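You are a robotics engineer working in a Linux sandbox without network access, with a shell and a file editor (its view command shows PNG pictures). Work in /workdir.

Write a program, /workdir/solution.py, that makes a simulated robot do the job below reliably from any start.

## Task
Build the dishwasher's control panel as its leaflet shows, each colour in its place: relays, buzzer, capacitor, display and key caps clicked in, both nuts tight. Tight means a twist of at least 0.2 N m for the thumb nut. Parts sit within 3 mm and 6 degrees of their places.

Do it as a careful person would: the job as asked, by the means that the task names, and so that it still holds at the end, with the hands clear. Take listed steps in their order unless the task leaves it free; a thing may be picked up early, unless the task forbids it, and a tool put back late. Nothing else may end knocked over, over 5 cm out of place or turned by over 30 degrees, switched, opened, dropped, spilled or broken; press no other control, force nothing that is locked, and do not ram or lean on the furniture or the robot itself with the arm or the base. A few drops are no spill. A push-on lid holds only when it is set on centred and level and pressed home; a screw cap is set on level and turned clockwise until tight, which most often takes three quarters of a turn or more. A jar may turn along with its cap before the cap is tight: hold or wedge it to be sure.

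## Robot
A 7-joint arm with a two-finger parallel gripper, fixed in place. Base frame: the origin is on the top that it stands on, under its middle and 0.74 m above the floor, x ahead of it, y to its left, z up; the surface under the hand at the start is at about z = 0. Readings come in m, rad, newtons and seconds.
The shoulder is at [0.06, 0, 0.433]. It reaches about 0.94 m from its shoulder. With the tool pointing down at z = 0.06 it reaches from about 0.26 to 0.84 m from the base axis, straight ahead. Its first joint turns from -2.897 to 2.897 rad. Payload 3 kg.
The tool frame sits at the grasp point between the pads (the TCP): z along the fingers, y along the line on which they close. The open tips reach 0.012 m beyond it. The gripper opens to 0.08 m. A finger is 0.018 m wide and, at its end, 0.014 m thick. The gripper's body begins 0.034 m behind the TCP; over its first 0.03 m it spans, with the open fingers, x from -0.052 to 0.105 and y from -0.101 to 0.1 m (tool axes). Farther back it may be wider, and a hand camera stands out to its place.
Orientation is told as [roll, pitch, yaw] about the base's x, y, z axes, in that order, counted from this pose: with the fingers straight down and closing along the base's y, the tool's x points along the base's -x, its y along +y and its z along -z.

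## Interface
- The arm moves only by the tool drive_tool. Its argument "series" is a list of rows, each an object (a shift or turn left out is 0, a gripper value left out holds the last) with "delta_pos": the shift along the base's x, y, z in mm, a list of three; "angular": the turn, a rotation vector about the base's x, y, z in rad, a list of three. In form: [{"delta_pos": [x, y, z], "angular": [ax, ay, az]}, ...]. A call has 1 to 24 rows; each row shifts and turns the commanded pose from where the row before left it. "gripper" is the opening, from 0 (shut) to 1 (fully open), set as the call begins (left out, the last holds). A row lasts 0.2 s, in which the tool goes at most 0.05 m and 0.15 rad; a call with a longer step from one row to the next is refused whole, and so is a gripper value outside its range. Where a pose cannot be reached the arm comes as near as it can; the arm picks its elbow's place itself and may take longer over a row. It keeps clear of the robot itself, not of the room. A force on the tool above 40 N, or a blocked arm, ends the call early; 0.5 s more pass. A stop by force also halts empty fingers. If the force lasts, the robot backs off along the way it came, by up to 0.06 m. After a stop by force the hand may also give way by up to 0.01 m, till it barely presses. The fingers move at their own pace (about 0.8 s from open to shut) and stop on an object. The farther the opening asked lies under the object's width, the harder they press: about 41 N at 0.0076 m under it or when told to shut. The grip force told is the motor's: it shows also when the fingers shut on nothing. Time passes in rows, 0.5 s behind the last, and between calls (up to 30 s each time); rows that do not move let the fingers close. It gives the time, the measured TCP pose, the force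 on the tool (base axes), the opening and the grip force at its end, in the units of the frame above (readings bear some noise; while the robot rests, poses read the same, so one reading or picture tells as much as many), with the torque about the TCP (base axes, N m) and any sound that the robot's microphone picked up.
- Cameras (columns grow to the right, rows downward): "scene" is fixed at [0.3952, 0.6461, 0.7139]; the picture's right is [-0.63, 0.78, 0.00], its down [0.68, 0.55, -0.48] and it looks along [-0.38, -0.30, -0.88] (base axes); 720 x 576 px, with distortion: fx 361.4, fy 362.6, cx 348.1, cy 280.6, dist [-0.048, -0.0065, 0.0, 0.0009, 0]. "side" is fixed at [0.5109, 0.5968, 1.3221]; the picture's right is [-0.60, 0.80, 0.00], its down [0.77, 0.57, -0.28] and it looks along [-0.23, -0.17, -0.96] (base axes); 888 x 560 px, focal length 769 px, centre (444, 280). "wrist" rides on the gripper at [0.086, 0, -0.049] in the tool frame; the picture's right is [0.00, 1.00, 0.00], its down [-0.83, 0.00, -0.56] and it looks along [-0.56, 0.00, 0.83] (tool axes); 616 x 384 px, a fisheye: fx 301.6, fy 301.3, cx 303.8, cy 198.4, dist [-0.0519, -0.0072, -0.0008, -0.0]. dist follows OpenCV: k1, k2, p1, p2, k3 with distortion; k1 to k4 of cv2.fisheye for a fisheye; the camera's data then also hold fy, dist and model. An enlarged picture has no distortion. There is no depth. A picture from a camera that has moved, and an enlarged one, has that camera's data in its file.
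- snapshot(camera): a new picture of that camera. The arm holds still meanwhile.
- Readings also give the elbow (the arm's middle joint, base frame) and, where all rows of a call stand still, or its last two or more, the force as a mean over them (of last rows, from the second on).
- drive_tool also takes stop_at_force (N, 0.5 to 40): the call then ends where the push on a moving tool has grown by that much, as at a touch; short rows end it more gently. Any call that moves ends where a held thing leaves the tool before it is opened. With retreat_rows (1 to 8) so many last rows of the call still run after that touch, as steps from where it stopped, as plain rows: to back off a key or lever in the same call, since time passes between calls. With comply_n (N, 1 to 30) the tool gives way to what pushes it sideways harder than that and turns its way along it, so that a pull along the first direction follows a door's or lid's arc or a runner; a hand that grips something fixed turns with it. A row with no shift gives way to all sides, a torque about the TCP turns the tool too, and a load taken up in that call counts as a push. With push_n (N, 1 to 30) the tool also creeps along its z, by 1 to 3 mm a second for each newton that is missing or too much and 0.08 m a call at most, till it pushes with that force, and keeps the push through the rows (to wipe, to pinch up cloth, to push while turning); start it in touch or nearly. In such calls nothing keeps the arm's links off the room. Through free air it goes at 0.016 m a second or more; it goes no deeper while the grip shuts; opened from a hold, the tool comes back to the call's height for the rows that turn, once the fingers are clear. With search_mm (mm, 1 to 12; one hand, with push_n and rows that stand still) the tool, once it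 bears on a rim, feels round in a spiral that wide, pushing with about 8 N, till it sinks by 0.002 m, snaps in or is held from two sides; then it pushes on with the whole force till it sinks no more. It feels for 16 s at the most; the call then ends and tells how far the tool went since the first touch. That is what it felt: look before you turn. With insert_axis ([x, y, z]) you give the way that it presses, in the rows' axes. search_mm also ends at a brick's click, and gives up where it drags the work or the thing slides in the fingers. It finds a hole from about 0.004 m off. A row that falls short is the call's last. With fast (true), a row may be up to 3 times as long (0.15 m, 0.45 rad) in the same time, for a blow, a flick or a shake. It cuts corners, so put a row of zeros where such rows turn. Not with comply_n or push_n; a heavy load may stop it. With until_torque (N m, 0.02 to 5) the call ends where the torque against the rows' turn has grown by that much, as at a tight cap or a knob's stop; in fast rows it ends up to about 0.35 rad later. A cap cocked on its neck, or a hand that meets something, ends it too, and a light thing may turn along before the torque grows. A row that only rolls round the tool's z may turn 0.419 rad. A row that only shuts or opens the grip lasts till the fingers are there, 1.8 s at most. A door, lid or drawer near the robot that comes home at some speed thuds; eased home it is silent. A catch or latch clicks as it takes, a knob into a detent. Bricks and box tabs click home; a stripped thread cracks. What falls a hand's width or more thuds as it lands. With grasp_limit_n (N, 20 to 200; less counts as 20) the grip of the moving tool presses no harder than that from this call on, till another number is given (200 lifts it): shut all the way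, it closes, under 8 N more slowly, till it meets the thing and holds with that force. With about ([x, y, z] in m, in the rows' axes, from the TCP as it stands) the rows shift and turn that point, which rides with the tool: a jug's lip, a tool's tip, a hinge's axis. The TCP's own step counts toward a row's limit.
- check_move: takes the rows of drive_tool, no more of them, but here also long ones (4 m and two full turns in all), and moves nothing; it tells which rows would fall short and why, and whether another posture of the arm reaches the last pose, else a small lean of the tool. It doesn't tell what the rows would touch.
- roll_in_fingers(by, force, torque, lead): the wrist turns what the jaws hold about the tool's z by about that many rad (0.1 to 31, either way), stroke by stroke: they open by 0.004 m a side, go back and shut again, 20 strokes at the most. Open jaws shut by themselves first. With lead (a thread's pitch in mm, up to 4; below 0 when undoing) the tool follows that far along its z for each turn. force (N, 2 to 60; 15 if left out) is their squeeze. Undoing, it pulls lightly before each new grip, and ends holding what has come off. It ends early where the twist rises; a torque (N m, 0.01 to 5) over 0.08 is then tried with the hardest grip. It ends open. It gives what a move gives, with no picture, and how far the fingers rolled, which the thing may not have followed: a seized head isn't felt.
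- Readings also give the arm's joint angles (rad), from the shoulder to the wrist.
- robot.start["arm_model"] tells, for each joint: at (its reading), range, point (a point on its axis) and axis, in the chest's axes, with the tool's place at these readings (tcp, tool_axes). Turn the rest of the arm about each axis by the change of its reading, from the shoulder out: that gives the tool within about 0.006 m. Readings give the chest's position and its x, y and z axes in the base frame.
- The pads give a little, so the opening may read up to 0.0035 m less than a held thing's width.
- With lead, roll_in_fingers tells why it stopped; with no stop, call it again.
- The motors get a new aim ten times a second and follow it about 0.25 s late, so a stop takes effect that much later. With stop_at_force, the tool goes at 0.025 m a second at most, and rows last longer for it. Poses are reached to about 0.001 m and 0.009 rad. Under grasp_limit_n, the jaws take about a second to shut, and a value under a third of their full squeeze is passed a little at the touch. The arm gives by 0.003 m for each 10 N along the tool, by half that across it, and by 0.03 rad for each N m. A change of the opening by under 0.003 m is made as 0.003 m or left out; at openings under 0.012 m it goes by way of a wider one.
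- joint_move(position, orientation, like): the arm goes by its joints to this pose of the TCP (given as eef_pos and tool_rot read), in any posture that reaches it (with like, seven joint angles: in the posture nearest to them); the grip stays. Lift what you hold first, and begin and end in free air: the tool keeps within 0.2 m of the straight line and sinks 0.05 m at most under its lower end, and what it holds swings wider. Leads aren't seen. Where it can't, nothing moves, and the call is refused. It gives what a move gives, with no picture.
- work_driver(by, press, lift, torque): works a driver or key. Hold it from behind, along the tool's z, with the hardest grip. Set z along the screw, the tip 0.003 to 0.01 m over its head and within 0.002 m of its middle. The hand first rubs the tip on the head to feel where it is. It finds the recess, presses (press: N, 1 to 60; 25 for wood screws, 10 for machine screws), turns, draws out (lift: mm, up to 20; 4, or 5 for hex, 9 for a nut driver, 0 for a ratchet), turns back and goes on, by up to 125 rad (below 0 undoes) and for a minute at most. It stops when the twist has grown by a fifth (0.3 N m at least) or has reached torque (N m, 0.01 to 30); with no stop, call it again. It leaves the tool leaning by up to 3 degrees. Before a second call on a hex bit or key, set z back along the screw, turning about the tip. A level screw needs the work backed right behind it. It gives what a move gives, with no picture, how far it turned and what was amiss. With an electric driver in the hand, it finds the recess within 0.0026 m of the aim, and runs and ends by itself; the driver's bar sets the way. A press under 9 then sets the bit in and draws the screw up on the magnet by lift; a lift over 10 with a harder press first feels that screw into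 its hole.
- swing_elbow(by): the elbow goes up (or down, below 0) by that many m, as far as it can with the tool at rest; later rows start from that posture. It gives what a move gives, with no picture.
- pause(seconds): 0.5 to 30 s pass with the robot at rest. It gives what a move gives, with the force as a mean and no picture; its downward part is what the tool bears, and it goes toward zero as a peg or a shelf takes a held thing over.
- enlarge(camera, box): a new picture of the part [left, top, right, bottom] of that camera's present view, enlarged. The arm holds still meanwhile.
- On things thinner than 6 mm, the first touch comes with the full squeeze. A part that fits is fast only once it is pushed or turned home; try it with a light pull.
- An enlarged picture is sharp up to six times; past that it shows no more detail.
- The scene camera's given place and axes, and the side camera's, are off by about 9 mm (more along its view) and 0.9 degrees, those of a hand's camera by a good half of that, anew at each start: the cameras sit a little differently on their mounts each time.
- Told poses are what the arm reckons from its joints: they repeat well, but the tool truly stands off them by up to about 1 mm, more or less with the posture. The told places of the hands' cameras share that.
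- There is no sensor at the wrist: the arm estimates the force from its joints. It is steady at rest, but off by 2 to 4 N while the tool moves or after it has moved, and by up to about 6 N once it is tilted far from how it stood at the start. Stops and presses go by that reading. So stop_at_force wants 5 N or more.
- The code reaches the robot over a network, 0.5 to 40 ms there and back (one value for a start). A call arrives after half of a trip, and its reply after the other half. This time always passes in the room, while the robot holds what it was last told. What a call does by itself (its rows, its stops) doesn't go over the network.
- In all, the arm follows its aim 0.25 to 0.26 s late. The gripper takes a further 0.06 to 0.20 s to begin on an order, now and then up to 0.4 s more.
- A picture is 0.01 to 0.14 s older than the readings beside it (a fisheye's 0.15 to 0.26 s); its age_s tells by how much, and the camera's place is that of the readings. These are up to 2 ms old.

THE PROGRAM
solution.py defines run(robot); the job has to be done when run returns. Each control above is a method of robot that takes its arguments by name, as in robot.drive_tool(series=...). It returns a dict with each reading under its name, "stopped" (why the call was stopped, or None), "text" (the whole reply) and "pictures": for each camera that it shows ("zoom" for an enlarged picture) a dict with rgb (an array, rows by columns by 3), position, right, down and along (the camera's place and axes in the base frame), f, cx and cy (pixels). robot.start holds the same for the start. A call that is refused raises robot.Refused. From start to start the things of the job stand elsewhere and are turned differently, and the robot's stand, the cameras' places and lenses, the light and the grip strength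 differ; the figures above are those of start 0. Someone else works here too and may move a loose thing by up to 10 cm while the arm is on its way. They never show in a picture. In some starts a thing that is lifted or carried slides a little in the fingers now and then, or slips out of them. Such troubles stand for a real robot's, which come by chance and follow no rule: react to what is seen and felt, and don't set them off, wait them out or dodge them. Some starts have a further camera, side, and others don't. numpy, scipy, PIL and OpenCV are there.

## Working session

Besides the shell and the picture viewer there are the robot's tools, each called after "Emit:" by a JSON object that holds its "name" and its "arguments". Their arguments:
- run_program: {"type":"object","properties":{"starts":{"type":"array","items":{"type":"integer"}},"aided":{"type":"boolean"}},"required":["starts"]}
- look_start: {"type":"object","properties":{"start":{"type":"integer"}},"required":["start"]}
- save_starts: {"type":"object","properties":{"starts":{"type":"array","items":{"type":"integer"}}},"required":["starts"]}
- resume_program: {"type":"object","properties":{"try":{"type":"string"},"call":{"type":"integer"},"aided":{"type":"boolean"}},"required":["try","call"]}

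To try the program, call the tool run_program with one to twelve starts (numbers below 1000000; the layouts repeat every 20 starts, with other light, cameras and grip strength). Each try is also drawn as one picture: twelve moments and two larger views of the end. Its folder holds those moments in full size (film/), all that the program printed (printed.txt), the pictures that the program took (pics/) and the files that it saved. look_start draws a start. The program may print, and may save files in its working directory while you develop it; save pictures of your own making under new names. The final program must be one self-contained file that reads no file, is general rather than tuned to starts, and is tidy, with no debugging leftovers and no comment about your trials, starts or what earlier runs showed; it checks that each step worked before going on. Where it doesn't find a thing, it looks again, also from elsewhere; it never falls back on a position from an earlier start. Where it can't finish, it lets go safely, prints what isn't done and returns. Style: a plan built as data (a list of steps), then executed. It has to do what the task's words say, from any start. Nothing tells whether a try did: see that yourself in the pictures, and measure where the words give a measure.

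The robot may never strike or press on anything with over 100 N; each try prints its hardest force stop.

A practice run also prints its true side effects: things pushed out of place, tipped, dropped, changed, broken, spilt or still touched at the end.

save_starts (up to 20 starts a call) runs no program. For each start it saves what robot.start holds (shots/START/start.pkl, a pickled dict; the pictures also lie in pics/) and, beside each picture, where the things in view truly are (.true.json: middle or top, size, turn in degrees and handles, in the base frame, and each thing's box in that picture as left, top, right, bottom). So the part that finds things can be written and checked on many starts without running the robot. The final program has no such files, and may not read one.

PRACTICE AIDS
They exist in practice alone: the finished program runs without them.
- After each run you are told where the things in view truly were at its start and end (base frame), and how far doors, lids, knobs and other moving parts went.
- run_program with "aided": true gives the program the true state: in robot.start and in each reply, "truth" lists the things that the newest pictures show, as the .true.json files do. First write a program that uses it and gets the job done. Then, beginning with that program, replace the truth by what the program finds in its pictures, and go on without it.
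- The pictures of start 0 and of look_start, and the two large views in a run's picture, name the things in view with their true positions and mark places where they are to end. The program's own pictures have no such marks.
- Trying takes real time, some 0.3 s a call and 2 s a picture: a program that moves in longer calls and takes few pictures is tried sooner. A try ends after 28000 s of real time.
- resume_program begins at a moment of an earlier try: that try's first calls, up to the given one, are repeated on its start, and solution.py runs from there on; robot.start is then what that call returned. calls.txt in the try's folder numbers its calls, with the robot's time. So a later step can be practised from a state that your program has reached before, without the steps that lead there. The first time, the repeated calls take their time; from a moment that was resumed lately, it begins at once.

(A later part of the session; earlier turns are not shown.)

```bash
cd /workdir; cat src/c_route.py; cat dev/notes.py; cat dev/final.py; cat dev/show.sh
```

```text
# ---------------------------------------------------------------- postures and routes

JOINT_WEIGHTS = np.array([1.0, 1.0, 1.0, 1.0, 0.7, 0.6, 0.3])
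LINK_GAP = 4 * MM
TABLE = Boxes.spanning((-2000, 2000, -2000, 2000, -100, 0))


def posture_costs(q, obstacles, near):
    """Low for postures with the elbow up, room in each joint and air round the links."""
    upper = link_poses(q)[0]
    elbow = carry(upper, UPPER_ARM[None])[:, 0] - SHOULDER
    gap = arm_clearance(q, obstacles[obstacles.corners()[..., Z].max(1) > 0.07] + TABLE)
    cost = ((np.maximum(1 - joint_room(q) / 0.25, 0) ** 2).sum(1) * 3 + 4 * abs(upper[:, Z, Y]) ** 2
            + 3 * np.maximum(1 - gap / 0.04, 0) ** 2 + 4 * np.maximum(0.15 - elbow[:, Z], 0)
            + 0.25 * norm((q - near) * JOINT_WEIGHTS) + 0.3 * abs(q[:, 2]))
    return np.where((gap > LINK_GAP) & (joint_room(q).min(1) > 0.025) & (q[:, 1] > -1.0), cost, np.inf)


def follow(q, tool):
    """The posture that the arm comes to when its tool goes straight from posture q to this pose."""
    start = tool_pose(q)
    way, spin = between(start, tool)
    count = int(max(norm(way) / 0.03, norm(spin) / 0.2)) + 1
    for goal in [*blend(start, tool, np.arange(1, count + 1) / count), tool, tool]:
        poses = tool_pose(np.vstack([q, q + 1e-5 * np.eye(7)]))
        spins = poses[1:, :3, :3] @ poses[0, :3, :3].T
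        jacobian = np.c_[poses[1:, :3, 3] - poses[0, :3, 3], spins[:, [2, 0, 1], [1, 2, 0]]].T / 1e-5
        weights = np.clip(joint_room(q) / 0.2, 0.1, 1)
        q = q + weights * np.linalg.lstsq(jacobian * weights, np.concatenate(between(poses[0], goal)), 1e-3)[0]
    reached = norm(np.concatenate(between(tool_pose(q), tool))) < 5e-4
    return q if reached and joint_room(q).min() > 0.015 else None


def best_posture(poses, obstacles, near):
    """Cost and postures for a run of tool poses that the arm can go through, or None."""
    q = postures_for(poses[0])
    if not len(q):
        return None
    costs = posture_costs(q, obstacles, near)
    for _ in range(3):
        k = np.argmin(costs)
        if np.isinf(costs[k]):
            break
        run = [q[k]]
        while run[-1] is not None and len(run) < len(poses):
            run.append(follow(run[-1], poses[len(run)]))
        if run[-1] is not None:
            cost = posture_costs(np.array(run), obstacles, near).max()
            if np.isfinite(cost):
                return cost, run
        costs[norm(q - q[k]) < 0.7] = np.inf
    return None


def route(start, goal, body, obstacles, margin=0.015):
    """Postures to go through, so that the links and the body on the tool keep clear."""
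    obstacles = obstacles + TABLE
    ends = body.clearance(tool_pose(np.array([start, goal])), obstacles)
    link_ends = arm_clearance(np.array([start, goal]), obstacles)

    def free(a, b):
        q = np.linspace(a, b, int(norm((b - a) * JOINT_WEIGHTS) / 0.025) + 3)
        away = np.array([norm((q - end) * JOINT_WEIGHTS) for end in (start, goal)])
        wanted = np.minimum((ends[:, None] - 1.5 * MM + 0.03 * away).min(0), margin)
        return ((body.clearance(tool_pose(q), obstacles) >= wanted).all()
                and arm_clearance(q[::2], obstacles).min() >= min(link_ends.min() - 2 * MM, margin))

    def stray(q, wild):
        """A posture near q: with the tool higher and farther out, or, if wild, anywhere."""
        if wild:
            return np.clip(q + chance.normal(size=7) * 0.2 / JOINT_WEIGHTS, *(JOINT_RANGE + [0.05, -0.05]).T)
        tool = tool_pose(q)
        way = chance.uniform(-0.03, 0.09) * outward(tool[:3, 3]) + chance.uniform(-0.02, (0.02, 0.02, 0.12))
        return follow(q, shift(*way) @ tool)

    def shortened(path):
        if len(path) == 1:
            return []
        leap = next((k for k in range(len(path) - 1, 1, -1) if free(path[0], path[k])), 1)
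        return [path[leap]] + shortened(path[leap:])

    if free(start, goal):
        return [goal]
    most = tool_pose(np.array([start, goal]))[:, Z, 2:].max(0) + 0.2
    chance, trees = np.random.default_rng(0), ([[start]], [[goal]])
    for attempt in range(1500):
        own, other = trees[attempt % 2], trees[1 - attempt % 2]
        path = own[chance.integers(len(own))]
        q = stray(path[-1], attempt > 60 and attempt % 3 > 0)
        if q is not None and (tool_pose(q)[Z, 2:] < most).all() and free(path[-1], q):
            own.append(path + [q])
            for rest in sorted(other, key=lambda rest: norm((rest[-1] - q) * JOINT_WEIGHTS))[:1] + other[-1:]:
                if free(q, rest[-1]):
                    return shortened((own[-1] + rest[::-1])[::-1 if attempt % 2 else 1])
    return None
import pickle,time,os,re
np.set_printoptions(precision=1,suppress=True,linewidth=200)
NOTE={'n':0,'f':None,'t0':time.time()}
def _fmt(v):
    if isinstance(v,tuple) and len(v)==2 and isinstance(v[0],np.ndarray): return f'{v[0]*1000}mm {v[1]/DEG}deg'
    if isinstance(v,(float,np.floating)): return '%.4g'%v
    if isinstance(v,str) and len(v)>150: return ' | '.join(l for l in v.split('\n') if not re.match(r'(time_s|eef_pos|tool_rot|finger_gap|grasp_force|joint angles|elbow|chest|truth)',l))[:600]
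    return str(v)
def note(*a,view=None,shapes=()):
    f=NOTE['f']; tag=''
    if view is not None:
        NOTE['n']+=1; tag='#%d'%NOTE['n']; im=view.picture['rgb'].copy()
        for shape,pose in shapes:
            if isinstance(shape,Solid): cv2.polylines(im,[np.rint(cv2.convexHull(view.project(carry(pose,shape.hull)).astype(np.float32)).clip(-9999,9999)*16).astype(np.int32)],True,(255,0,255),1,cv2.LINE_AA,4)
            else:
                P=carry(pose,shape.edges[:,:3]); P=P[view.sees(P)&~shape.boxes.at(pose).hide(P,view.eye)]
                for p in view.project(P): cv2.circle(im,np.rint(p).astype(int).tolist(),1,(255,0,255),-1)
        cv2.putText(im,tag+' '+' '.join(map(_fmt,a[:3]))[:50],(4,16),0,.6,(0,255,255),1)
        cv2.imwrite('n%03d.jpg'%NOTE['n'],im[:,:,::-1])
        pickle.dump(dict(a=a,picture=view.picture,tool=view.tool,gap=view.gap,correction=f.correction,screens=(view.screens.poses,view.screens.halves),poses=[p for s,p in shapes],truth=NOTE.get('truth'),table=f.scene.table_shade),open('n%03d.pkl'%NOTE['n'],'wb'))
    with open('log.txt','a') as o: o.write(f'c{NOTE["calls"]} {tag} '+' '.join(map(_fmt,a))+'\n')
def start_notes(f):
    NOTE['f']=f; NOTE['calls']=0; old=f.arm.call
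    def call(control,**k):
        q0=f.arm.q; r=old(control,**k); NOTE['calls']+=1; NOTE['last']=r
        if control in ('joint_move','drive_tool'):
            with open('moves.txt','a') as o: o.write(repr((NOTE['calls'],control,q0.tolist(),f.arm.q.tolist(),np.round(k.get('like',0),3).tolist(),f.arm.gap))+'\n')
        if r.get('pictures'): NOTE['truth']=r.get('truth')
        if r.get('stopped') and 'as much as was asked' not in r['stopped'] and 'it sank' not in r['stopped'] and 'torque grew' not in r['stopped']: note('STOP',control,r['stopped'][:140],f.arm.force)
        if 'heard' in r['text'] and r.get('heard')!='snap': note('HEARD',control,r.get('heard'))
        return r
    f.arm.call=call
    import builtins
    globals()['print']=lambda *a: (builtins.print(*a),note('TROUBLE' if 'Setback' in a[0] else 'PRINT',*a,'%.0fs'%(time.time()-NOTE['t0'])))
def after_survey(f):
    s=f.scene
    pickle.dump((s.panel,s.leaflet),open('scene.pkl','wb'))
    note('survey',s.panel[:3,3]*1000,heading(s.panel)/DEG,between(np.eye(4),f.correction),[p.name for p in s.parts if p.pose is None],'%.0fs'%(time.time()-NOTE['t0']))
def truth_of(f,part):
    return ''
    r=f.arm.call('snapshot',camera='wrist')
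    return str([(t['name'],t['centre'],t['yaw'],t.get('tilt')) for t in r['truth'] if norm(np.array(t['centre'][:2])-part.pose[:2,3])<.02 and 'board' not in t['name'] and 'fascia' not in t['name']])
def dump_fallen(part,views,spots,pose):
    f=NOTE['f']; NOTE['k']=NOTE.get('k',0)+1
    pickle.dump(dict(name=part.name,spots=spots,pose=pose,truth=NOTE.get('truth'),table=f.scene.table_shade,correction=f.correction,panel=f.scene.panel,parts=[(p.name,p.pose,p.mounted) for p in f.scene.parts],views=[(v.picture,v.tool,v.gap,v.screens.poses,v.screens.halves) for v in views]),open('f%03d.pkl'%NOTE['k'],'wb'))
    if views: note('ledge',part.name,NOTE['k'],None if pose is None else pose[:3,3]*1000,view=views[0],shapes=[] if pose is None else [(part.kind.shape,pose)])
import glob,re
src=''.join(open(f).read() for f in sorted(glob.glob('/workdir/src/[a-z]_*.py')))
keep=[l for l in src.split('\n') if not re.search(r"\bnote\(|dump_fallen\(|start_notes\(|after_survey\(|part\.score = |self\.force = ",l)]
src='\n'.join(keep); compile(src,'solution.py','exec')
open('/workdir/solution.py','w').write(src); print(src.count('\n'),'lines')
show () 
{ 
    awk -v a=$2 -v b=$3 '{n=substr($1,2)+0} n>=a&&n<=b' runs/${R:-032}_start$1/log.txt | grep -v "REFUSED\|  grasp\|  fallen" | sed -E 's/ +/ /g; s/\[ /[/g; s/ \]/]/g; s/-?0\. /0 /g; s/-?0\.\]/0]/g; s/stopped in row/row/; s/the force on the tool/F/' | cut -c1-${4:-150}
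}
```

```bash
cd /workdir; ls runs/034_start108 | head; head -5 runs/034_start108/calls.txt; wc -l runs/034_start108/calls.txt; cat runs/034_start108/printed.txt; grep -n -i "force" runs/034_start108/calls.txt | head -20 | cut -c1-200
```

```text
calls.txt
film
film.png
pics
printed.txt
solution.py
1 2.1 s joint_move
2 3.1 s pause
3 3.1 s snapshot
4 4.8 s joint_move
5 5.8 s pause
1625 runs/034_start108/calls.txt
Setback: the capacitor does not go into its place.
Setback: the red key cap does not click in this way round.
Setback: the white key cap does not click in this way round.
Setback: the white key cap slipped out of the fingers.
Setback: the white key cap does not click in this way round.
Setback: the white key cap slipped out of the fingers.
Setback: the white key cap does not click in this way round.
Setback: the yellow key cap does not go into its place.
Setback: the yellow key cap slipped out of the fingers.
Setback: the yellow key cap does not click in this way round.
Setback: the purple key cap does not go into its place.
Setback: the purple key cap slipped out of the fingers.
Setback: the purple key cap does not go into its place.
The control panel is built.
```

```bash
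cd /workdir; for d in runs/03[2-5]_start*; do [ -f $d/log.txt ] && grep -A2 " lower " $d/log.txt | grep -v "key cap\|nut\|fascia\|board" | grep " lower \| feel \| down " | sed -E 's/ +/ /g' | cut -c1-170 | sed "s#^#$(basename $d) #"; done | grep -B1 -A1 " feel " | grep -v "^--" | tail -120
```

```text
035_start104 c277 lower capacitor 0.003 [0.3 0.7 1.4]mm [ 0. 0.1 -0.1]deg [-0.7 1.2 0.7]
035_start104 c278 feel it sank and bears again, or is held from t [-0.5 0.5 0.7]
035_start104 c278 down [ 0.4 -1.1 1.4]mm [0.7 0.2 0.6]deg False
035_start104 c307 lower display 0 stopped in row 15: t [0.4 0.5 0.7]mm [-0.1 0.2 0.1]deg [-0.9 1.2 1.6]
035_start104 c308 feel it sank and bears again, or is held from t [-0.4 0.9 0.7]
035_start104 c308 down [ 0.7 -1.5 0.8]mm [0.9 0.1 0.1]deg False
035_start104 c404 feel it sank and bears again, or is held from t [1.2 0. 0.9]
035_start104 c515 feel it sank and bears again, or is held from t [-1.2 -0.6 0.2]
035_start104 c645 down [0.2 0.4 7.1]mm [0.2 0.1 0. ]deg False
035_start104 c712 down [0.4 0.3 7.2]mm [ 0.1 -0.1 -0.2]deg False
035_start104 c763 feel it sank and bears again, or is held from t [0.5 0.2 1.9]
035_start104 c764 down [ 0.8 -1.2 7.2]mm [-0.2 -0. -0.2]deg False
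035_start104 c932 down [0.2 0.3 7.9]mm [-0.1 0. -0. ]deg False
035_start104 c985 feel it sank and bears again, or is held from t [0.8 1. 0.9]
035_start104 c986 down [-0.4 1.8 6.5]mm [ 0.1 -0. 0. ]deg False
035_start106 c72 lower black relay -3.469e-18 stopped in row 15: t [0.1 0.7 1.9]mm [ 0.1 -0.1 0.2]deg [-1.6 0.2 3.3]
035_start106 c73 feel it sank and bears again, or is held from t [-0.5 3.2 0.8]
035_start106 c73 down [ 0.2 -1. 1.9]mm [ 0.7 0.1 -0.3]deg False
035_start106 c103 lower blue relay 3.469e-18 stopped in row 15: t [-0.3 -0.1 1.8]mm [-0.1 0.1 -0. ]deg [-0.4 1.9 1.2]
035_start106 c104 feel it sank and bears again, or is held from t [1. 1.9 0.8]
035_start106 c104 down [-2.2 0.3 1.8]mm [ 0.7 -0.6 -0.6]deg False
035_start106 c131 lower orange relay 0.003 [-0. -0.4 2.6]mm [-0.1 0.1 0. ]deg [-1.8 1.5 -0.5]
035_start106 c132 feel it sank and bears again, or is held from t [1.3 1.1 1.9]
035_start106 c132 down [-0.5 -1.2 0.7]mm [ 0. -0. 0.]deg True
035_start106 c155 lower buzzer 0.003 [-0.7 -0. 2. ]mm [-0. -0.1 -0.2]deg [-0.3 1.3 1.4]
035_start106 c156 feel it sank and bears again, or is held from t [-2. 2.5 1.2]
035_start106 c156 down [-0.3 0.5 -0.3]mm [-0. -0.1 -0.2]deg True
035_start106 c204 lower capacitor 0.003 [-0. -0.3 2.3]mm [ 0. 0. -0.]deg [-0.6 2.1 0.2]
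035_start106 c205 feel it sank and bears again, or is held from t [-0.1 2.7 1.1]
035_start106 c205 down [-2.1 -1.1 1.8]mm [ 0.7 -0.6 -0.1]deg False
035_start106 c232 lower display 0 stopped in row 15: t [ 0.6 -0.2 4.2]mm [ 0.1 0. -0.2]deg [-1.1 2.1 -0.5]
035_start106 c233 feel it sank and bears again, or is held from t [-1.8 0.6 2. ]
035_start106 c234 lower display 0 [-0.1 1.9 -0. ]mm [0.2 0.8 0.1]deg [-1.8 0.3 3.7]
035_start106 c235 feel it sank and bears again, or is held from t [-2.5 1.9 2.1]
035_start106 c235 down [-0.2 -0.3 0.2]mm [1. 0.8 0.1]deg False
035_start106 c859 down [-0.3 0.5 7.5]mm [-0.1 0.2 0.1]deg False
035_start106 c917 feel it sank and bears again, or is held from t [0.6 1.6 1.9]
035_start106 c918 down [-0.9 0.4 6.6]mm [ 0. -0.6 0.1]deg False
035_start107 c89 lower black relay 0.003 [0.3 0.3 2.3]mm [ 0.1 0. -0.1]deg [0.1 1.1 0. ]
035_start107 c90 feel it sank and bears again, or is held from t [0. 2. 0.8]
035_start107 c90 down [-0.2 -0.3 -0.1]mm [ 0. 0. -0.1]deg True
035_start107 c112 lower blue relay 0.003 [ 0.1 -0.1 2.6]mm [0.2 0. 0.1]deg [-1. 2. 1.6]
035_start107 c113 feel it sank and bears again, or is held from t [0.2 0.8 1.3]
035_start107 c113 down [-0.6 -0. -0.6]mm [-0.1 -0. 0.1]deg True
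035_start107 c139 lower orange relay 0.003 [-0.1 0.3 2.1]mm [ 0.2 -0. 0. ]deg [1.6 1.8 0.9]
035_start107 c140 feel it sank and bears again, or is held from t [0. 0.8 1.1]
035_start107 c140 down [1.1 1.2 0.7]mm [-0.2 0.3 -0.4]deg False
035_start107 c168 lower buzzer 0.003 stopped in row 15: t [-0.3 -0.1 4.1]mm [-0.1 -0.1 -0.1]deg [0.9 2.5 0.3]
035_start107 c169 feel it sank and bears again, or is held from t [-1. 3.1 1.6]
035_start107 c170 lower buzzer 0.003 [0. 0.3 1.7]mm [ 0.3 -0.6 -0.1]deg [ 0.2 2.4 -2.1]
035_start107 c306 lower capacitor 0.003 [0. 0.2 3. ]mm [-0. -0.1 0. ]deg [ 0.1 0.8 -0.1]
035_start107 c307 feel the force on the tool changed by as much a [-0.7 0.6 0.5]
035_start107 c307 down [1.1 0.9 1.9]mm [-0. -0.1 0. ]deg False
035_start107 c338 lower display 0 stopped in row 15: t [-0.1 0.3 0.5]mm [-0.2 0. -0.2]deg [-0.2 2.1 1.9]
035_start107 c339 feel it sank and bears again, or is held from t [1. 1.9 2.1]
035_start107 c339 down [ 0.6 -0.4 -0.7]mm [ 0. -0.2 -0.3]deg True
035_start107 c393 feel it sank and bears again, or is held from t [0.8 1.4 2.4]
035_start107 c663 feel it sank and bears again, or is held from t [-1. 0.8 3.6]
035_start107 c664 down [-0.5 2.1 6.8]mm [ 0.5 -0.9 -0.3]deg False
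035_start107 c736 feel it sank and bears again, or is held from t [2.6 0.8 1.5]
035_start107 c737 down [-0. 1.1 6.8]mm [ 0. -0. -0.2]deg False
035_start107 c791 down [-0. 0.4 7.6]mm [ 0.1 0.2 -0.1]deg False
035_start107 c845 feel it sank and bears again, or is held from t [-1.1 2.5 1.7]
035_start107 c846 down [0.2 2.3 7.2]mm [ 0.1 -0.1 -0.1]deg False
035_start107 c916 down [-0. 0.5 7.3]mm [ 0.1 -0.1 -0.2]deg False
035_start107 c969 feel it sank and bears again, or is held from t [0.2 2. 1.2]
035_start107 c970 down [0.4 2.1 6.3]mm [ 0. 0.1 -0.2]deg False
035_start107 c1038 down [-0.1 0.1 7.3]mm [ 0.1 0.1 -0.2]deg False
035_start107 c1089 feel it sank and bears again, or is held from t [-0.4 2.4 0.9]
035_start107 c1090 down [0.7 1.7 6.5]mm [ 0. -0. -0.2]deg False
035_start107 c1251 feel it sank and bears again, or is held from t [-0.2 2.4 -0.2]
035_start107 c1252 down [1. 1.7 7.2]mm [ 0.1 -0. -0.2]deg False
035_start107 c1323 down [-0.2 0.7 7.7]mm [0.3 0. 0.2]deg False
035_start108 c50 feel it sank and bears again, or is held from t [0.5 0.6 2.4]
035_start108 c52 feel [ 3.2 -0.3 8. ]
035_start108 c110 lower black relay 0.003 stopped in row 15: t [-0.4 0.3 5.3]mm [-0.2 0.2 0.2]deg [-0.2 1.2 1.7]
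035_start108 c111 feel it sank and bears again, or is held from t [-1.3 0.6 2. ]
035_start108 c112 lower black relay 0.003 [-1.9 1.2 2. ]mm [ 0.5 0.1 -0.1]deg [ 0.4 -1.2 -2.6]
035_start108 c133 lower blue relay 0 stopped in row 15: t [-0.9 -0.7 2.3]mm [-0.1 0. -0.3]deg [-1.5 -0.1 2.6]
035_start108 c134 feel it sank and bears again, or is held from t [0.1 1.7 2.2]
035_start108 c134 down [-2.7 -2.1 2.2]mm [ 0.4 -0.9 0.4]deg False
035_start108 c165 lower orange relay 0 stopped in row 15: t [0.1 0. 1.1]mm [ 0.2 -0.1 -0. ]deg [ 0.7 1.7 -0.6]
035_start108 c166 feel it sank and bears again, or is held from t [ 0.1 -0.4 -1.6]
035_start108 c166 down [-2.3 1. 1.3]mm [-0.6 -0.9 0.6]deg False
035_start108 c195 lower buzzer 0.003 stopped in row 15: t [0.5 0.7 5.1]mm [0.3 0.2 0.2]deg [-2.5 0.1 2.8]
035_start108 c196 feel it sank and bears again, or is held from t [-0.5 0.9 1.2]
035_start108 c197 lower buzzer 0.003 [-0.5 2.1 2.5]mm [ 0.2 -0.1 0.2]deg [-0.9 1.4 -1.2]
035_start108 c334 lower capacitor 0.003 stopped in row 14: t [-0.4 -0.2 7.4]mm [-0.1 -0.1 0.1]deg [-0.5 0.2 -1. ]
035_start108 c335 feel the force on the tool passed its limit at [-1. -0.3 -1.4]
035_start108 c336 lower capacitor 0.003 [-1.9 1.1 1.4]mm [-0. 0. 0.1]deg [-0.9 0.5 -0.9]
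035_start108 c337 feel it sank and bears again, or is held from t [1. 0.8 1.6]
035_start108 c337 down [-0.7 2.4 1.5]mm [-0.6 -0.4 -0.1]deg False
035_start108 c366 lower display 0 stopped in row 14: t [-0.1 0. 4.4]mm [-0.2 -0.2 -0.2]deg [ 2.4 0.1 -0.6]
035_start108 c367 feel it sank and bears again, or is held from t [0.8 0.1 3.2]
035_start108 c368 lower display 0 [-3.7 2.4 -0.4]mm [ 0.1 0.1 -0.1]deg [0.5 0.5 4.4]
035_start108 c369 feel it sank and bears again, or is held from t [-1.3 1.2 0.7]
035_start108 c369 down [-2.8 0.5 -0.4]mm [ 0.6 0.7 -0.1]deg False
035_start108 c401 feel [1.6 0.5 0.3]
035_start108 c405 feel [-0.2 0. -0.9]
035_start108 c765 feel it sank and bears again, or is held from t [ 1.2 -1.3 1.1]
035_start108 c766 down [-1.8 1.5 6.5]mm [0.2 0. 0.2]deg False
035_start108 c843 feel it sank and bears again, or is held from t [0.1 0.8 3.9]
035_start108 c844 down [-2.8 1.7 6.8]mm [ 0.1 -0. -0.3]deg False
035_start108 c900 feel [ 1.2 -1.2 6.4]
035_start108 c904 feel it sank and bears again, or is held from t [-1.5 0.1 2.8]
035_start108 c905 down [-3. 2.1 6.5]mm [ 0.6 -0.4 0.1]deg False
035_start108 c1027 feel it sank and bears again, or is held from t [-0.3 0.9 1.7]
035_start108 c1028 down [-1.2 0.9 6.8]mm [ 0.3 -0.3 0.2]deg False
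035_start108 c1106 feel it sank and bears again, or is held from t [-0.5 1.3 7.1]
035_start108 c1107 down [-3.1 1.8 6.9]mm [ 1.3 -1.2 0.2]deg False
035_start108 c1292 feel it sank and bears again, or is held from t [ 0.4 -0.7 0.3]
035_start108 c1293 down [-2.1 1.9 6.9]mm [ 0.6 -0.6 0.2]deg False
035_start108 c1347 feel [-0.2 -4.8 10.6]
035_start108 c1351 feel it sank and bears again, or is held from t [-0.3 1. 3.7]
035_start108 c1352 down [-2.2 1.1 7.1]mm [ 1.3 -0.6 0.3]deg False
035_start108 c1453 feel it sank and bears again, or is held from t [1.2 0.6 0.7]
035_start108 c1454 down [-1.7 0.9 6.6]mm [ 1. -0.5 0.3]deg False
035_start108 c1525 feel [1. 0.7 1.3]
035_start108 c1529 feel [0. 0.3 1.1]
035_start108 c1562 down [-0.1 0.7 7.3]mm [ 0.1 -0.1 0.1]deg False
```

```bash
cd /workdir; cat dev/t40.py; grep -H "STOP.*passed its limit" runs/0[23][0-9]_start*/log.txt | sed -E 's/ +/ /g' | awk '{for(i=1;i<=NF;i++) if($i=="at"){v=$(i+1)+0; break}; print v, $0}' | sort -rn | head -24 | cut -c1-220
```

```text
exec(open('/workdir/solution.py').read())
import sys,glob,pickle,re,ast
np.set_printoptions(precision=2,suppress=True,linewidth=200)
rows=[]
for r in sys.argv[1:]:
    M=list(map(ast.literal_eval,open(r+'/moves.txt'))); T={int(l.split()[0]):float(l.split()[1]) for l in open(r+'/calls.txt')}
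    for a,b in zip(M,M[1:]):
        if a[1]==b[1]=='joint_move' and b[0]==a[0]+1:
            Q=np.linspace(b[2],b[3],12); P=tool_pose(Q)[:,:3,3]
            rows.append((abs(Q[0]-Q[-1]).max(),norm(np.diff(P,axis=0)).sum(),T[b[0]]-T[a[0]],abs(np.array(b[3])-b[4]).max()))
R=np.array(rows); print(len(R))
for lo,hi in zip([0,.03,.06,.1,.15,.2,.3,.5,.8,1.2],[.03,.06,.1,.15,.2,.3,.5,.8,1.2,3]):
    s=R[(R[:,0]>=lo)&(R[:,0]<hi)]
    if len(s): print(lo,hi,len(s),'path',np.percentile(s[:,1],[10,50,90]),'dur',np.percentile(s[:,2],[10,50,90]),'speed',np.percentile(s[:,1]/(s[:,2]-.5),[10,50,90]),'dev',np.percentile(s[:,3],[50,90,100]))
129 runs/032_start43/log.txt:c711 STOP drive_tool stopped in row 3: the force on the tool passed its limit at 129 N (the readings [1.1 1.7 2.9]
126 runs/032_start43/log.txt:c998 STOP drive_tool stopped in row 3: the force on the tool passed its limit at 126 N (the readings [ 0. -1.3 0.4]
95 runs/028_start41/log.txt:c322 STOP drive_tool stopped in row 3: the force on the tool passed its limit at 95 N (the readings a [ 2. -1.5 -3. ]
58 runs/031_start38/log.txt:c98 STOP drive_tool stopped in row 12: the force on the tool passed its limit at 58 N (the readings [-0.6 0. 1.8]
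55 runs/032_start56/log.txt:c128 STOP drive_tool stopped in row 19: the force on the tool passed its limit at 55 N (the readings [-0.7 0.2 0.7]
54 runs/033_start48/log.txt:c1039 STOP drive_tool stopped in row 13: the force on the tool passed its limit at 54 N (the readings [-0.2 0.9 0.6]
51 runs/031_start28/log.txt:c437 STOP drive_tool stopped in row 14: the force on the tool passed its limit at 51 N (the readings [ 0.1 -0.2 0.3]
51 runs/031_start28/log.txt:c186 STOP drive_tool stopped in row 13: the force on the tool passed its limit at 51 N (the readings [0.5 1. 1.6]
50 runs/035_start104/log.txt:c128 STOP drive_tool stopped in row 20: the force on the tool passed its limit at 50 N (the readings are from after the stop); the commanded pose is now the meas [-0.6 -0.2 6.2]
49 runs/026_start31/log.txt:c94 STOP drive_tool stopped in row 11: the force on the tool passed its limit at 49 N (the readings [-0.8 0.7 -0.7]
45 runs/028_start41/log.txt:c330 STOP drive_tool stopped in row 11: the force on the tool passed its limit at 45 N (the readings [ 0.2 0.1 -0.4]
45 runs/028_start38/log.txt:c97 STOP drive_tool stopped in row 12: the force on the tool passed its limit at 45 N (the readings [-0.5 0.9 2.6]
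44 runs/031_start28/log.txt:c122 STOP drive_tool stopped in row 13: the force on the tool passed its limit at 44 N (the readings [ 1. -1.2 -0.4]
43 runs/032_start43/log.txt:c1422 STOP drive_tool stopped in row 3: the force on the tool passed its limit at 43 N (the readings a [-0.3 0.2 -0.7]
42 runs/035_start108/log.txt:c144 STOP drive_tool stopped in row 11: the force on the tool passed its limit at 42 N (the readings are from after the stop); the commanded pose is now the meas [ 0.8 -0.7 2.2]
41 runs/035_start108/log.txt:c377 STOP drive_tool stopped in row 10: the force on the tool passed its limit at 41 N (the readings are from after the stop); the commanded pose is now the meas [0.2 0.8 1. ]
41 runs/033_start50/log.txt:c152 STOP drive_tool stopped in row 12: the force on the tool passed its limit at 41 N (the readings [-0.7 1.6 0.1]
41 runs/028_start23/log.txt:c103 STOP drive_tool stopped in row 13: the force on the tool passed its limit at 41 N (the readings [1.9 0.1 2.1]
41 runs/026_start35/log.txt:c292 STOP drive_tool stopped in row 13: the force on the tool passed its limit at 41 N (the readings [0. 0.4 1.3]
41 runs/026_start30/log.txt:c228 STOP drive_tool stopped in row 20: the force on the tool passed its limit at 41 N (the readings [ 0. -0.4 0.2]
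40 runs/035_start108/log.txt:c335 STOP drive_tool stopped in row 3: the force on the tool passed its limit at 40 N (the readings are from after the stop); the commanded pose is now the measu [-1. -0.3 -1.4]
40 runs/035_start108/log.txt:c1303 STOP drive_tool stopped in row 11: the force on the tool passed its limit at 40 N (the readings are from after the stop); the commanded pose is now the meas [ 0. 0. -1.7]
40 runs/035_start106/log.txt:c111 STOP drive_tool stopped in row 20: the force on the tool passed its limit at 40 N (the readings are from after the stop); the commanded pose is now the meas [0.4 1.8 0.1]
40 runs/035_start104/log.txt:c720 STOP drive_tool stopped in row 13: the force on the tool passed its limit at 40 N (the readings are from after the stop); the commanded pose is now the meas [1.6 0. 2.3]
```

```bash
cd /workdir; . dev/show.sh; R=032 show 43 690 716 190; echo; R=032 show 43 985 1002 190; echo; R=028 show 41 312 334 190
```

```text
c690 lower white key cap 0.008 row 13: t [0 -0.4 16.]mm [0 0.1 0]deg [-0.4 0.3 -1.8]
c691 feel it sank and bears again, or is held from t [-0.6 0.9 -0.1]
c692 lower white key cap 0.008 [-1.2 1.7 7.1]mm [0.4 -0.4 0.4]deg [0.1 1.8 -1.9]
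c692 down [-1.2 1.7 7.1]mm [0.4 -0.4 0.4]deg False
c701 press [0.1 -0.2 -1.1]mm [0 0 -0.2]deg [-0.3 0.3 12.7]
c703 clicked white key cap False [('white key cap', [0.151, -0.161, 0.047], 45.0, 180)]
c703 TROUBLE the white key cap does not click in this way round 1117s
c710 grip white key cap 0.02 0.02129 [0 0.5 0.9]mm [0 0.1 -0.2]deg
c711 STOP drive_tool row 3: F passed its limit at 129 N (the readings [1.1 1.7 2.9]
c711 HEARD drive_tool pop
c711 TROUBLE the white key cap slipped out of the fingers 1126s

c988 press [-0.1 -0.5 -1.]mm [0.1 0.2 0]deg [-0.4 0 12.9]
c990 clicked white key cap False [('white key cap', [0.151, -0.162, 0.047], 45.0, 180)]
c990 TROUBLE the white key cap does not click in this way round 2124s
c997 grip white key cap 0.02 0.02129 [0.2 0.6 0.4]mm [0.2 0.1 -0.2]deg
c998 STOP drive_tool row 3: F passed its limit at 126 N (the readings [0 -1.3 0.4]
c998 TROUBLE the white key cap slipped out of the fingers 2133s

c317 #26 in hand display 0.7957 [0.1 0.2 0.6]mm [0 0 0]deg
c319 lower display 0 row 15: t [-0.1 -0.4 4.3]mm [0 0 -0.1]deg [-0.8 -0.4 0.1]
c320 STOP drive_tool row 3: F passed its limit at 40 N (the readings a [1.8 -1.2 2.7]
c320 feel F passed its limit at [1.8 -1.2 2.7]
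c321 lower display 0 [-0.4 2.3 0.3]mm [-0.7 -0.5 3.8]deg [1.7 0.1 4.3]
c322 STOP drive_tool row 3: F passed its limit at 95 N (the readings a [2. -1.5 -3.]
c322 feel F passed its limit at [2. -1.5 -3.]
c322 down [-3.2 4. 0.1]mm [-0.8 0 4.5]deg
c330 STOP drive_tool row 11: F passed its limit at 45 N (the readings [0.2 0.1 -0.4]
c330 press row 11: F passed its limit at [0.2 -0.3 0.5]mm [0.1 0 0]deg [0.2 0.1 -0.4]
c332 clicked display True [('display module', [0.206, -0.105, 0.033], -135.0, 0)]
c332 RESULT display True
```

```bash
cd /workdir; cat src/i_plan.py
```

```text
# ---------------------------------------------------------------- planning grips

LEAST_GAP = 1.2 * MM
JAW_PLAY = 5 * MM
TILTS = np.array([0, 10, -10, 20, -20, -28, 30, 40, 45, 50, 55]) * DEG
PAD = grid(np.arange(-8, 9, 2), np.arange(-7, 12, 2), 0)[:, [X, Z, Y]]


@dataclass
class Stance:
    """A tool pose at the work, the pose from which the tool goes straight there, and the posture at that."""
    cost: float
    tool: np.ndarray
    hover: np.ndarray
    q: np.ndarray


@dataclass
class Transfer:
    """A grip of some width, as the tool's pose in the part's axes, with where it is taken and let go."""
    grasp: np.ndarray
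    width: float
    pick: Stance
    place: Stance

    @property
    def goal(self):
        return self.place.tool @ inverse(self.grasp)


@dataclass
class Rake:
    """A stroke along the table with the fingers opened so far, which begins behind a part or on top of it."""
    start: Stance
    opening: float
    stroke: np.ndarray
    on_top: bool


def levelled(pose):
    """The pose with its axes renamed so that z is the one that points most upward."""
    up = np.argmax(abs(pose[Z, :3]))
    x, z = pose[:3, (up + 1) % 3], pose[:3, up] * np.sign(pose[Z, up])
    renamed = pose.copy()
    renamed[:3, :3] = np.array([x, np.cross(z, x), z]).T
    return renamed


def settled(kind, pose):
    """The pose in which a part comes to rest that is let go on the table at this pose."""
    flat = levelled(pose)
    return kind.grounded(shift(*pose[:3, 3]) @ turn(Z, heading(flat)) @ inverse(flat) @ pose)


def grasps(part, askew):
    """Tool poses at which the pads hold the part, with their widths and costs.

    askew allows a rough grip; in a socket, where the part cannot turn, only one from corner to corner.
    """
    kind, grip = part.kind, part.kind.grip.at(part.pose)
    base = levelled(grip.poses[0])
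    standing = kind.round and upright(part.pose)
    points = carry(inverse(base) @ part.pose, kind.held_points)
    top = carry(inverse(base), grip.corners()[0])[:, Z].max()
    tools, widths, costs = [], [], []
    for yaw in np.arange(0, 360, 30 if standing else 90 if not askew else 45 if part.aloft() else 22.5):
        length, width, _ = np.ptp(carry(turn(Z, -yaw * DEG), points), axis=0)
        if width > 0.06:
            continue
        along = np.arange(-5, 6) * max(length / 14, 2.5 * MM)
        along, height, tilt = (v.ravel() for v in np.meshgrid(along, top + np.arange(-8, 13, 1.5) * MM, TILTS))
        tool = base @ turn(Z, yaw * DEG) @ shift(along, 0, height) @ turn(Y, tilt) @ DOWN
        pads = carry(inverse(grip.poses[0]) @ tool, PAD)
        touch = (abs(pads) < grip.halves[0]).all(-1)
        area = touch.sum(1)
        aside = norm((pads * touch[..., None]).sum(1)[:, :2]) / np.maximum(area, 1)
        good = (area >= (8 if kind.round else 18)) & (aside < (1 * MM if kind.round else 0.3 * length))
        tools.append(tool[good])
        widths.append(np.full(good.sum(), width))
        costs.append((1.2 * abs(tilt) + 1.5 * (1 - area / max(area.max(), 1)) + 3 * aside / length + abs(along) * 10
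                      + (0 if standing else 1.5 * bool(yaw % 90)))[good])
    return np.concatenate(tools), np.concatenate(widths), np.concatenate(costs)


def squared(kind, grasp, gap):
    """The grasp after the part has turned flat against the pads, which stand so far apart."""
    axis = np.argmin(abs(np.ptp(kind.held_points, axis=0) - gap - 0.001) - 0.004 * abs(grasp[:3, Y]))
    spin = Rotation.align_vectors([np.copysign(np.eye(3)[axis], grasp[:3, Y])], [grasp[:3, Y]])[0]
    return nudge([0, 0, 0, *spin.as_rotvec()]) @ grasp


def crowding(gaps):
    return np.where(gaps > LEAST_GAP, 1.5 * np.maximum(1 - gaps / 0.007, 0) ** 2, np.inf)


class Planner:
    """Finds grips and postures that suit both ends of a move."""

    def __init__(self, scene, arm):
        self.scene, self.arm = scene, arm
        self.barred, self.shunned = [], []
        self.postures = {}
        self.daring = 0.0
        self.chance = np.random.default_rng(0)

    def body(self, opening):
        """The hand, taken as slimmer than its boxes when nothing else has worked."""
        return hand(opening).grown(-self.daring)

    def is_barred(self, tool):
        return any(norm(way) < 0.015 and norm(spin) < 0.15 for way, spin in (between(tool, bad) for bad in self.barred))

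    def stance(self, tool, body, obstacles, ways):
        """The first of the ways by which the body gets to this pose, as a stance, or None."""
        key = (*np.rint(tool[:3, 3] / 0.015), *np.rint(tool[:3, :2] * 20).ravel())
        for rank, way in enumerate(ways):
            hover = shift(*way) @ tool
            if (self.postures.get((rank, *key), True) and not self.is_barred(tool) and not self.is_barred(hover)
                    and body.clearance(blend(hover, tool, np.arange(6) / 6), obstacles, 0.003).min() > LEAST_GAP):
                found = self.postures[(rank, *key)] = best_posture([hover, tool], obstacles, self.arm.q)
                if found:
                    return Stance(found[0] + 0.1 * rank, tool, hover, found[1][0])
        return None

    def best_stance(self, tools, costs, body, obstacles, ways, limit=np.inf):
        """The cheapest stance at one of the tool poses; ways gives the ways for a pose."""
        costs = np.where(within_reach(tools), costs + crowding(body.clearance(tools, obstacles, 0.007)), np.inf)
        for bad in self.shunned:
            costs += 2 * (norm(tools[:, :3, 3] - bad[:3, 3]) < 0.02) * (tools[:, :3, X] @ bad[:3, X] > 0.7)
        best = None
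        for k in np.argsort(costs)[:40]:
            if not costs[k] + 0.6 < limit:
                break
            found = self.stance(tools[k], body, obstacles, ways(tools[k]))
            if found and found.cost + costs[k] < limit:
                found.cost = limit = found.cost + costs[k]
                best = found
        return best

    @staticmethod
    def ways_in(tool):
        back, out = -tool[:3, Z], outward(tool[:3, 3])
        return [0.035 * UP, 0.035 * back, 0.025 * (UP + out), 0.018 * UP, 0.02 * back, 0.012 * UP + 0.025 * out]

    def transfer(self, part, goals, goal_costs, ways=None, askew=False, without=()):
        """The cheapest way to take the part to one of the goals in one grip, or None."""
        self.postures = {}
        obstacles = self.scene.obstacles(part, *without) + TABLE
        around = obstacles if part.kind.small else obstacles + part.boxes()
        tools, widths, costs = grasps(part, askew)
        crowded = np.where(within_reach(tools), 0, np.inf)
        for width in np.unique(widths):
            crowded[widths == width] += crowding(self.body(width + JAW_PLAY).clearance(tools[widths == width], around, 0.007))
        best, limit, tried = None, np.inf, 0
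        lift_outs = np.outer((0.035, 0.024) if part.kind.small else (0.05,), UP)
        for k in np.argsort(costs + crowded):
            if not costs[k] + crowded[k] + 1.5 < limit or tried > (12 if best else 150):
                break
            body, grasp = self.body(widths[k] + JAW_PLAY), inverse(part.pose) @ tools[k]
            places = goals @ grasp
            able = places[:, Z, Z] < -0.45
            able[able] = body.clearance(places[able], obstacles, 0.002) > LEAST_GAP
            if not able.any():
                continue
            known = len(self.postures)
            pick = self.stance(tools[k], body, around, lift_outs if part.aloft() else self.ways_in(tools[k]))
            if pick:
                spent = costs[k] + crowded[k] + pick.cost
                place = self.best_stance(places[able], goal_costs[able], body, obstacles, ways or self.ways_in, limit - spent)
                if place:
                    best, limit = Transfer(grasp, widths[k], pick, place), spent + place.cost
            tried += bool(best) or len(self.postures) > known
        return best

    def to_seat(self, part, lifts, rises, without=()):
        """A transfer that ends over the part's seat, by one of the lifts short of it."""
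        if part.pose[Z, Z] < 0.9:
            return None
        spins = turn(Z, np.arange(part.kind.spins) * 2 * np.pi / part.kind.spins)
        seat = self.side_step(part) @ self.scene.panel @ part.seat
        goals = np.concatenate([seat @ shift(z=lift) @ spins for lift in lifts])
        costs = np.repeat(0.5 * np.arange(len(lifts)), len(spins))
        return self.transfer(part, goals, costs, lambda tool: np.outer(rises, UP), without=without)

    def side_step(self, part):
        """The least shift from over its seat at which a large part passes the edge of the robot's stand."""
        if part.kind.small:
            return np.eye(4)
        steps = shift(*(grid(np.arange(-8, 9, 4), np.arange(-8, 9, 4), 0) @ self.scene.panel[:3, :3].T).T)
        gaps = part.kind.shape.boxes.clearance(steps @ self.scene.panel @ shift(z=0.072), STAND, 0.005)
        return steps[np.argmax(gaps - 0.1 * norm(steps[:, :3, 3]))]

    def turning(self, part, centre):
        """The stance that begins the longest free clockwise stroke about an upright, and the stroke's angle."""
        body, obstacles = self.body(2 * part.kind.shape.boxes.halves[0, X] + 0.008), self.scene.obstacles(part)
        tools = shift(*centre) @ turn(Z, -np.arange(72) * 10 * DEG) @ DOWN
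        free = body.clearance(tools, obstacles, 0.005) > 2 * MM
        for count in (16, 12, 9, 7, 5, 3):
            stances = []
            for k in range(0, 36, 1 + count // 6):
                hover = shift(z=0.025) @ tools[k]
                if free[k:k + count + 1].all() and not self.is_barred(tools[k]):
                    found = best_posture([hover, *tools[[k, k + count // 2, k + count]]], obstacles, self.arm.q)
                    if found:
                        stances.append(Stance(found[0], tools[k], hover, found[1][0]))
            if stances:
                return min(stances, key=lambda stance: stance.cost), count * 10 * DEG
        raise Trouble(f'there is no room to turn the {part.name}')

    def table_goals(self, part, lies, lie_costs):
        """Poses and costs for the part on the open spots, turned as in one of the lies, at any heading."""
        goals, costs = [], []
        for rank, spot in enumerate(self.scene.open_spots(part)):
            for lie, cost in zip(lies, lie_costs):
                poses = turn(Z, np.arange(12) * np.pi / 6) @ shift(*-lie[:3, 3]) @ lie
                goals += list(part.kind.grounded(shift(*spot) @ poses))
                costs += [0.15 * rank + cost] * len(poses)
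        return np.reshape(goals, (-1, 4, 4)), np.array(costs)

    def unloading(self, part, grasp, width, lie):
        """A stance at which the held part can be put down, turned as in the lie."""
        self.postures = {}
        goals, costs = self.table_goals(part, [lie], [0.0])
        obstacles = self.scene.obstacles(part) + TABLE
        return self.best_stance(goals @ grasp, costs, self.body(width + JAW_PLAY), obstacles, self.ways_in)

    def to_stand(self, part, without=()):
        """A transfer that stands the part up, or lays it down if it stands on its head."""
        pose = settled(part.kind, part.pose)
        level = levelled(pose)
        sizes = np.ptp(carry(inverse(level) @ pose, part.kind.points), axis=0)
        lies, costs = [], []
        for axis, sign in itertools.product((X, Y), (1, -1)):
            rolled = lambda angle: level @ turn(axis, sign * angle * DEG) @ inverse(level) @ pose
            top = rolled(90)[Z, Z]
            if top > 0.7 or top < -0.7 and part.ends_alike() or pose[Z, Z] < -0.7:
                shortfalls = np.array((7, 20, 32) if sizes[Z] > 0.9 * sizes[1 - axis] else (2, 7, 13))
                lies += list(rolled(90 - shortfalls))
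                costs += list(shortfalls / shortfalls[-1])
        return self.transfer(part, *self.table_goals(part, lies, costs), without=without)

    def aside(self, part, without=()):
        """A transfer that only moves the part to where there is room."""
        goals = self.table_goals(part, [settled(part.kind, part.pose)], [0.0])
        return self.transfer(part, *goals, askew=part.kind.small, without=without)

    def rakes(self, part):
        """Ways to draw the part along the table with a fingertip behind it or on top of it, the best first."""
        base, small = levelled(part.kind.grip.at(part.pose).poses[0]), part.kind.small
        room, obstacles = self.scene.room(), self.scene.obstacles() + TABLE
        yaw, slant, length, quarter, tilt, roll, depth, aside = self.chance.uniform(
            (0, -0.35, 0.025, 0, TILTS.min(), -0.55, 0.005, -0.006), (4, 0.35, 0.11, 4, TILTS.max(), 0.55, 0.01, 0.006),
            (40000 if self.daring else 4000, 8)).T
        on_top = (np.arange(len(yaw)) % 3 > 0) & small
        roll[::2] = 0
        faces = base @ turn(Z, (yaw if small else np.floor(yaw)) * np.pi / 2)
        strokes = (faces @ turn(Z, slant))[:, :3, X] * length[:, None]
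        eases = self.scene.ease(base[:3, 3] + np.vstack([np.zeros(3), strokes]), STAND + self.scene.stand_up())
        rolling = norm(np.cross(strokes, part.pose[:3, Z])) / length * (part.kind.round and not upright(part.pose))
        costs = (abs(tilt) + 2 * abs(roll) + abs(slant) + 15 * length - 40 * (eases[1:] - eases[0]) + (1 + 3 * on_top) * rolling
                 + np.where(on_top, 100 * abs(aside) - 1.5, 0.5 * (quarter % 2 > 1) - 150 * depth))
        leans = turn(Z, np.where(on_top, quarter, np.floor(quarter)) * np.pi / 2) @ turn(Y, tilt) @ turn(X, roll) @ DOWN
        local = carry(inverse(faces), carry(part.pose, part.kind.held_points[::3 if part.kind.round else 1]))
        narrow, found = 0 if small else 15, []
        for half, sides in ((narrow, (-narrow - 14, narrow + 14)), (40, (40, 54)), (40, (-54, -40))):
            tips = carry(leans, np.vstack([grid((-9, 9), sides, z) for z in (12, 2)]))
            behind = np.c_[local[..., X].min(1) - tips[..., X].max(1) - 4 * MM, -tips[..., Y].mean(1),
                           local[..., Z].max(1) - tips[..., Z].min(1) - depth]
            lowest = np.exp(-tips[..., Z:] / (0.5 * MM))
            above = np.c_[aside, 0 * aside, local[..., Z].max(1) + 3 * MM] - (tips * lowest).sum(1) / lowest.sum(1)
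            tools = faces @ shift(*np.where(on_top[:, None], above, behind).T) @ leans
            able, body = np.nonzero(within_reach(tools))[0], self.body(2 * half * MM)
            for share in np.linspace(0, 1, 6):
                moves = shift(*share * strokes[able].T)
                sunk = shift(z=-4 * MM * on_top[able] * bool(share)) @ moves @ tools[able]
                able = able[(body.clearance(sunk, room if share else obstacles, 0.002) > LEAST_GAP)
                            & (part.boxes().clearance(moves, room, 0.002) > -0.001)]
            found += [(costs[k] + half / 40, k, tools[k], 2 * half * MM) for k in able if eases[k + 1] > eases[0]]
        self.postures = {}
        for _, k, tool, opening in sorted(found, key=lambda rake: rake[0])[:150]:
            start = self.stance(tool, self.body(opening), obstacles, self.ways_in(tool))
            if start and follow(start.q, shift(*strokes[k]) @ tool) is not None:
                yield Rake(start, opening, strokes[k], on_top[k])
```

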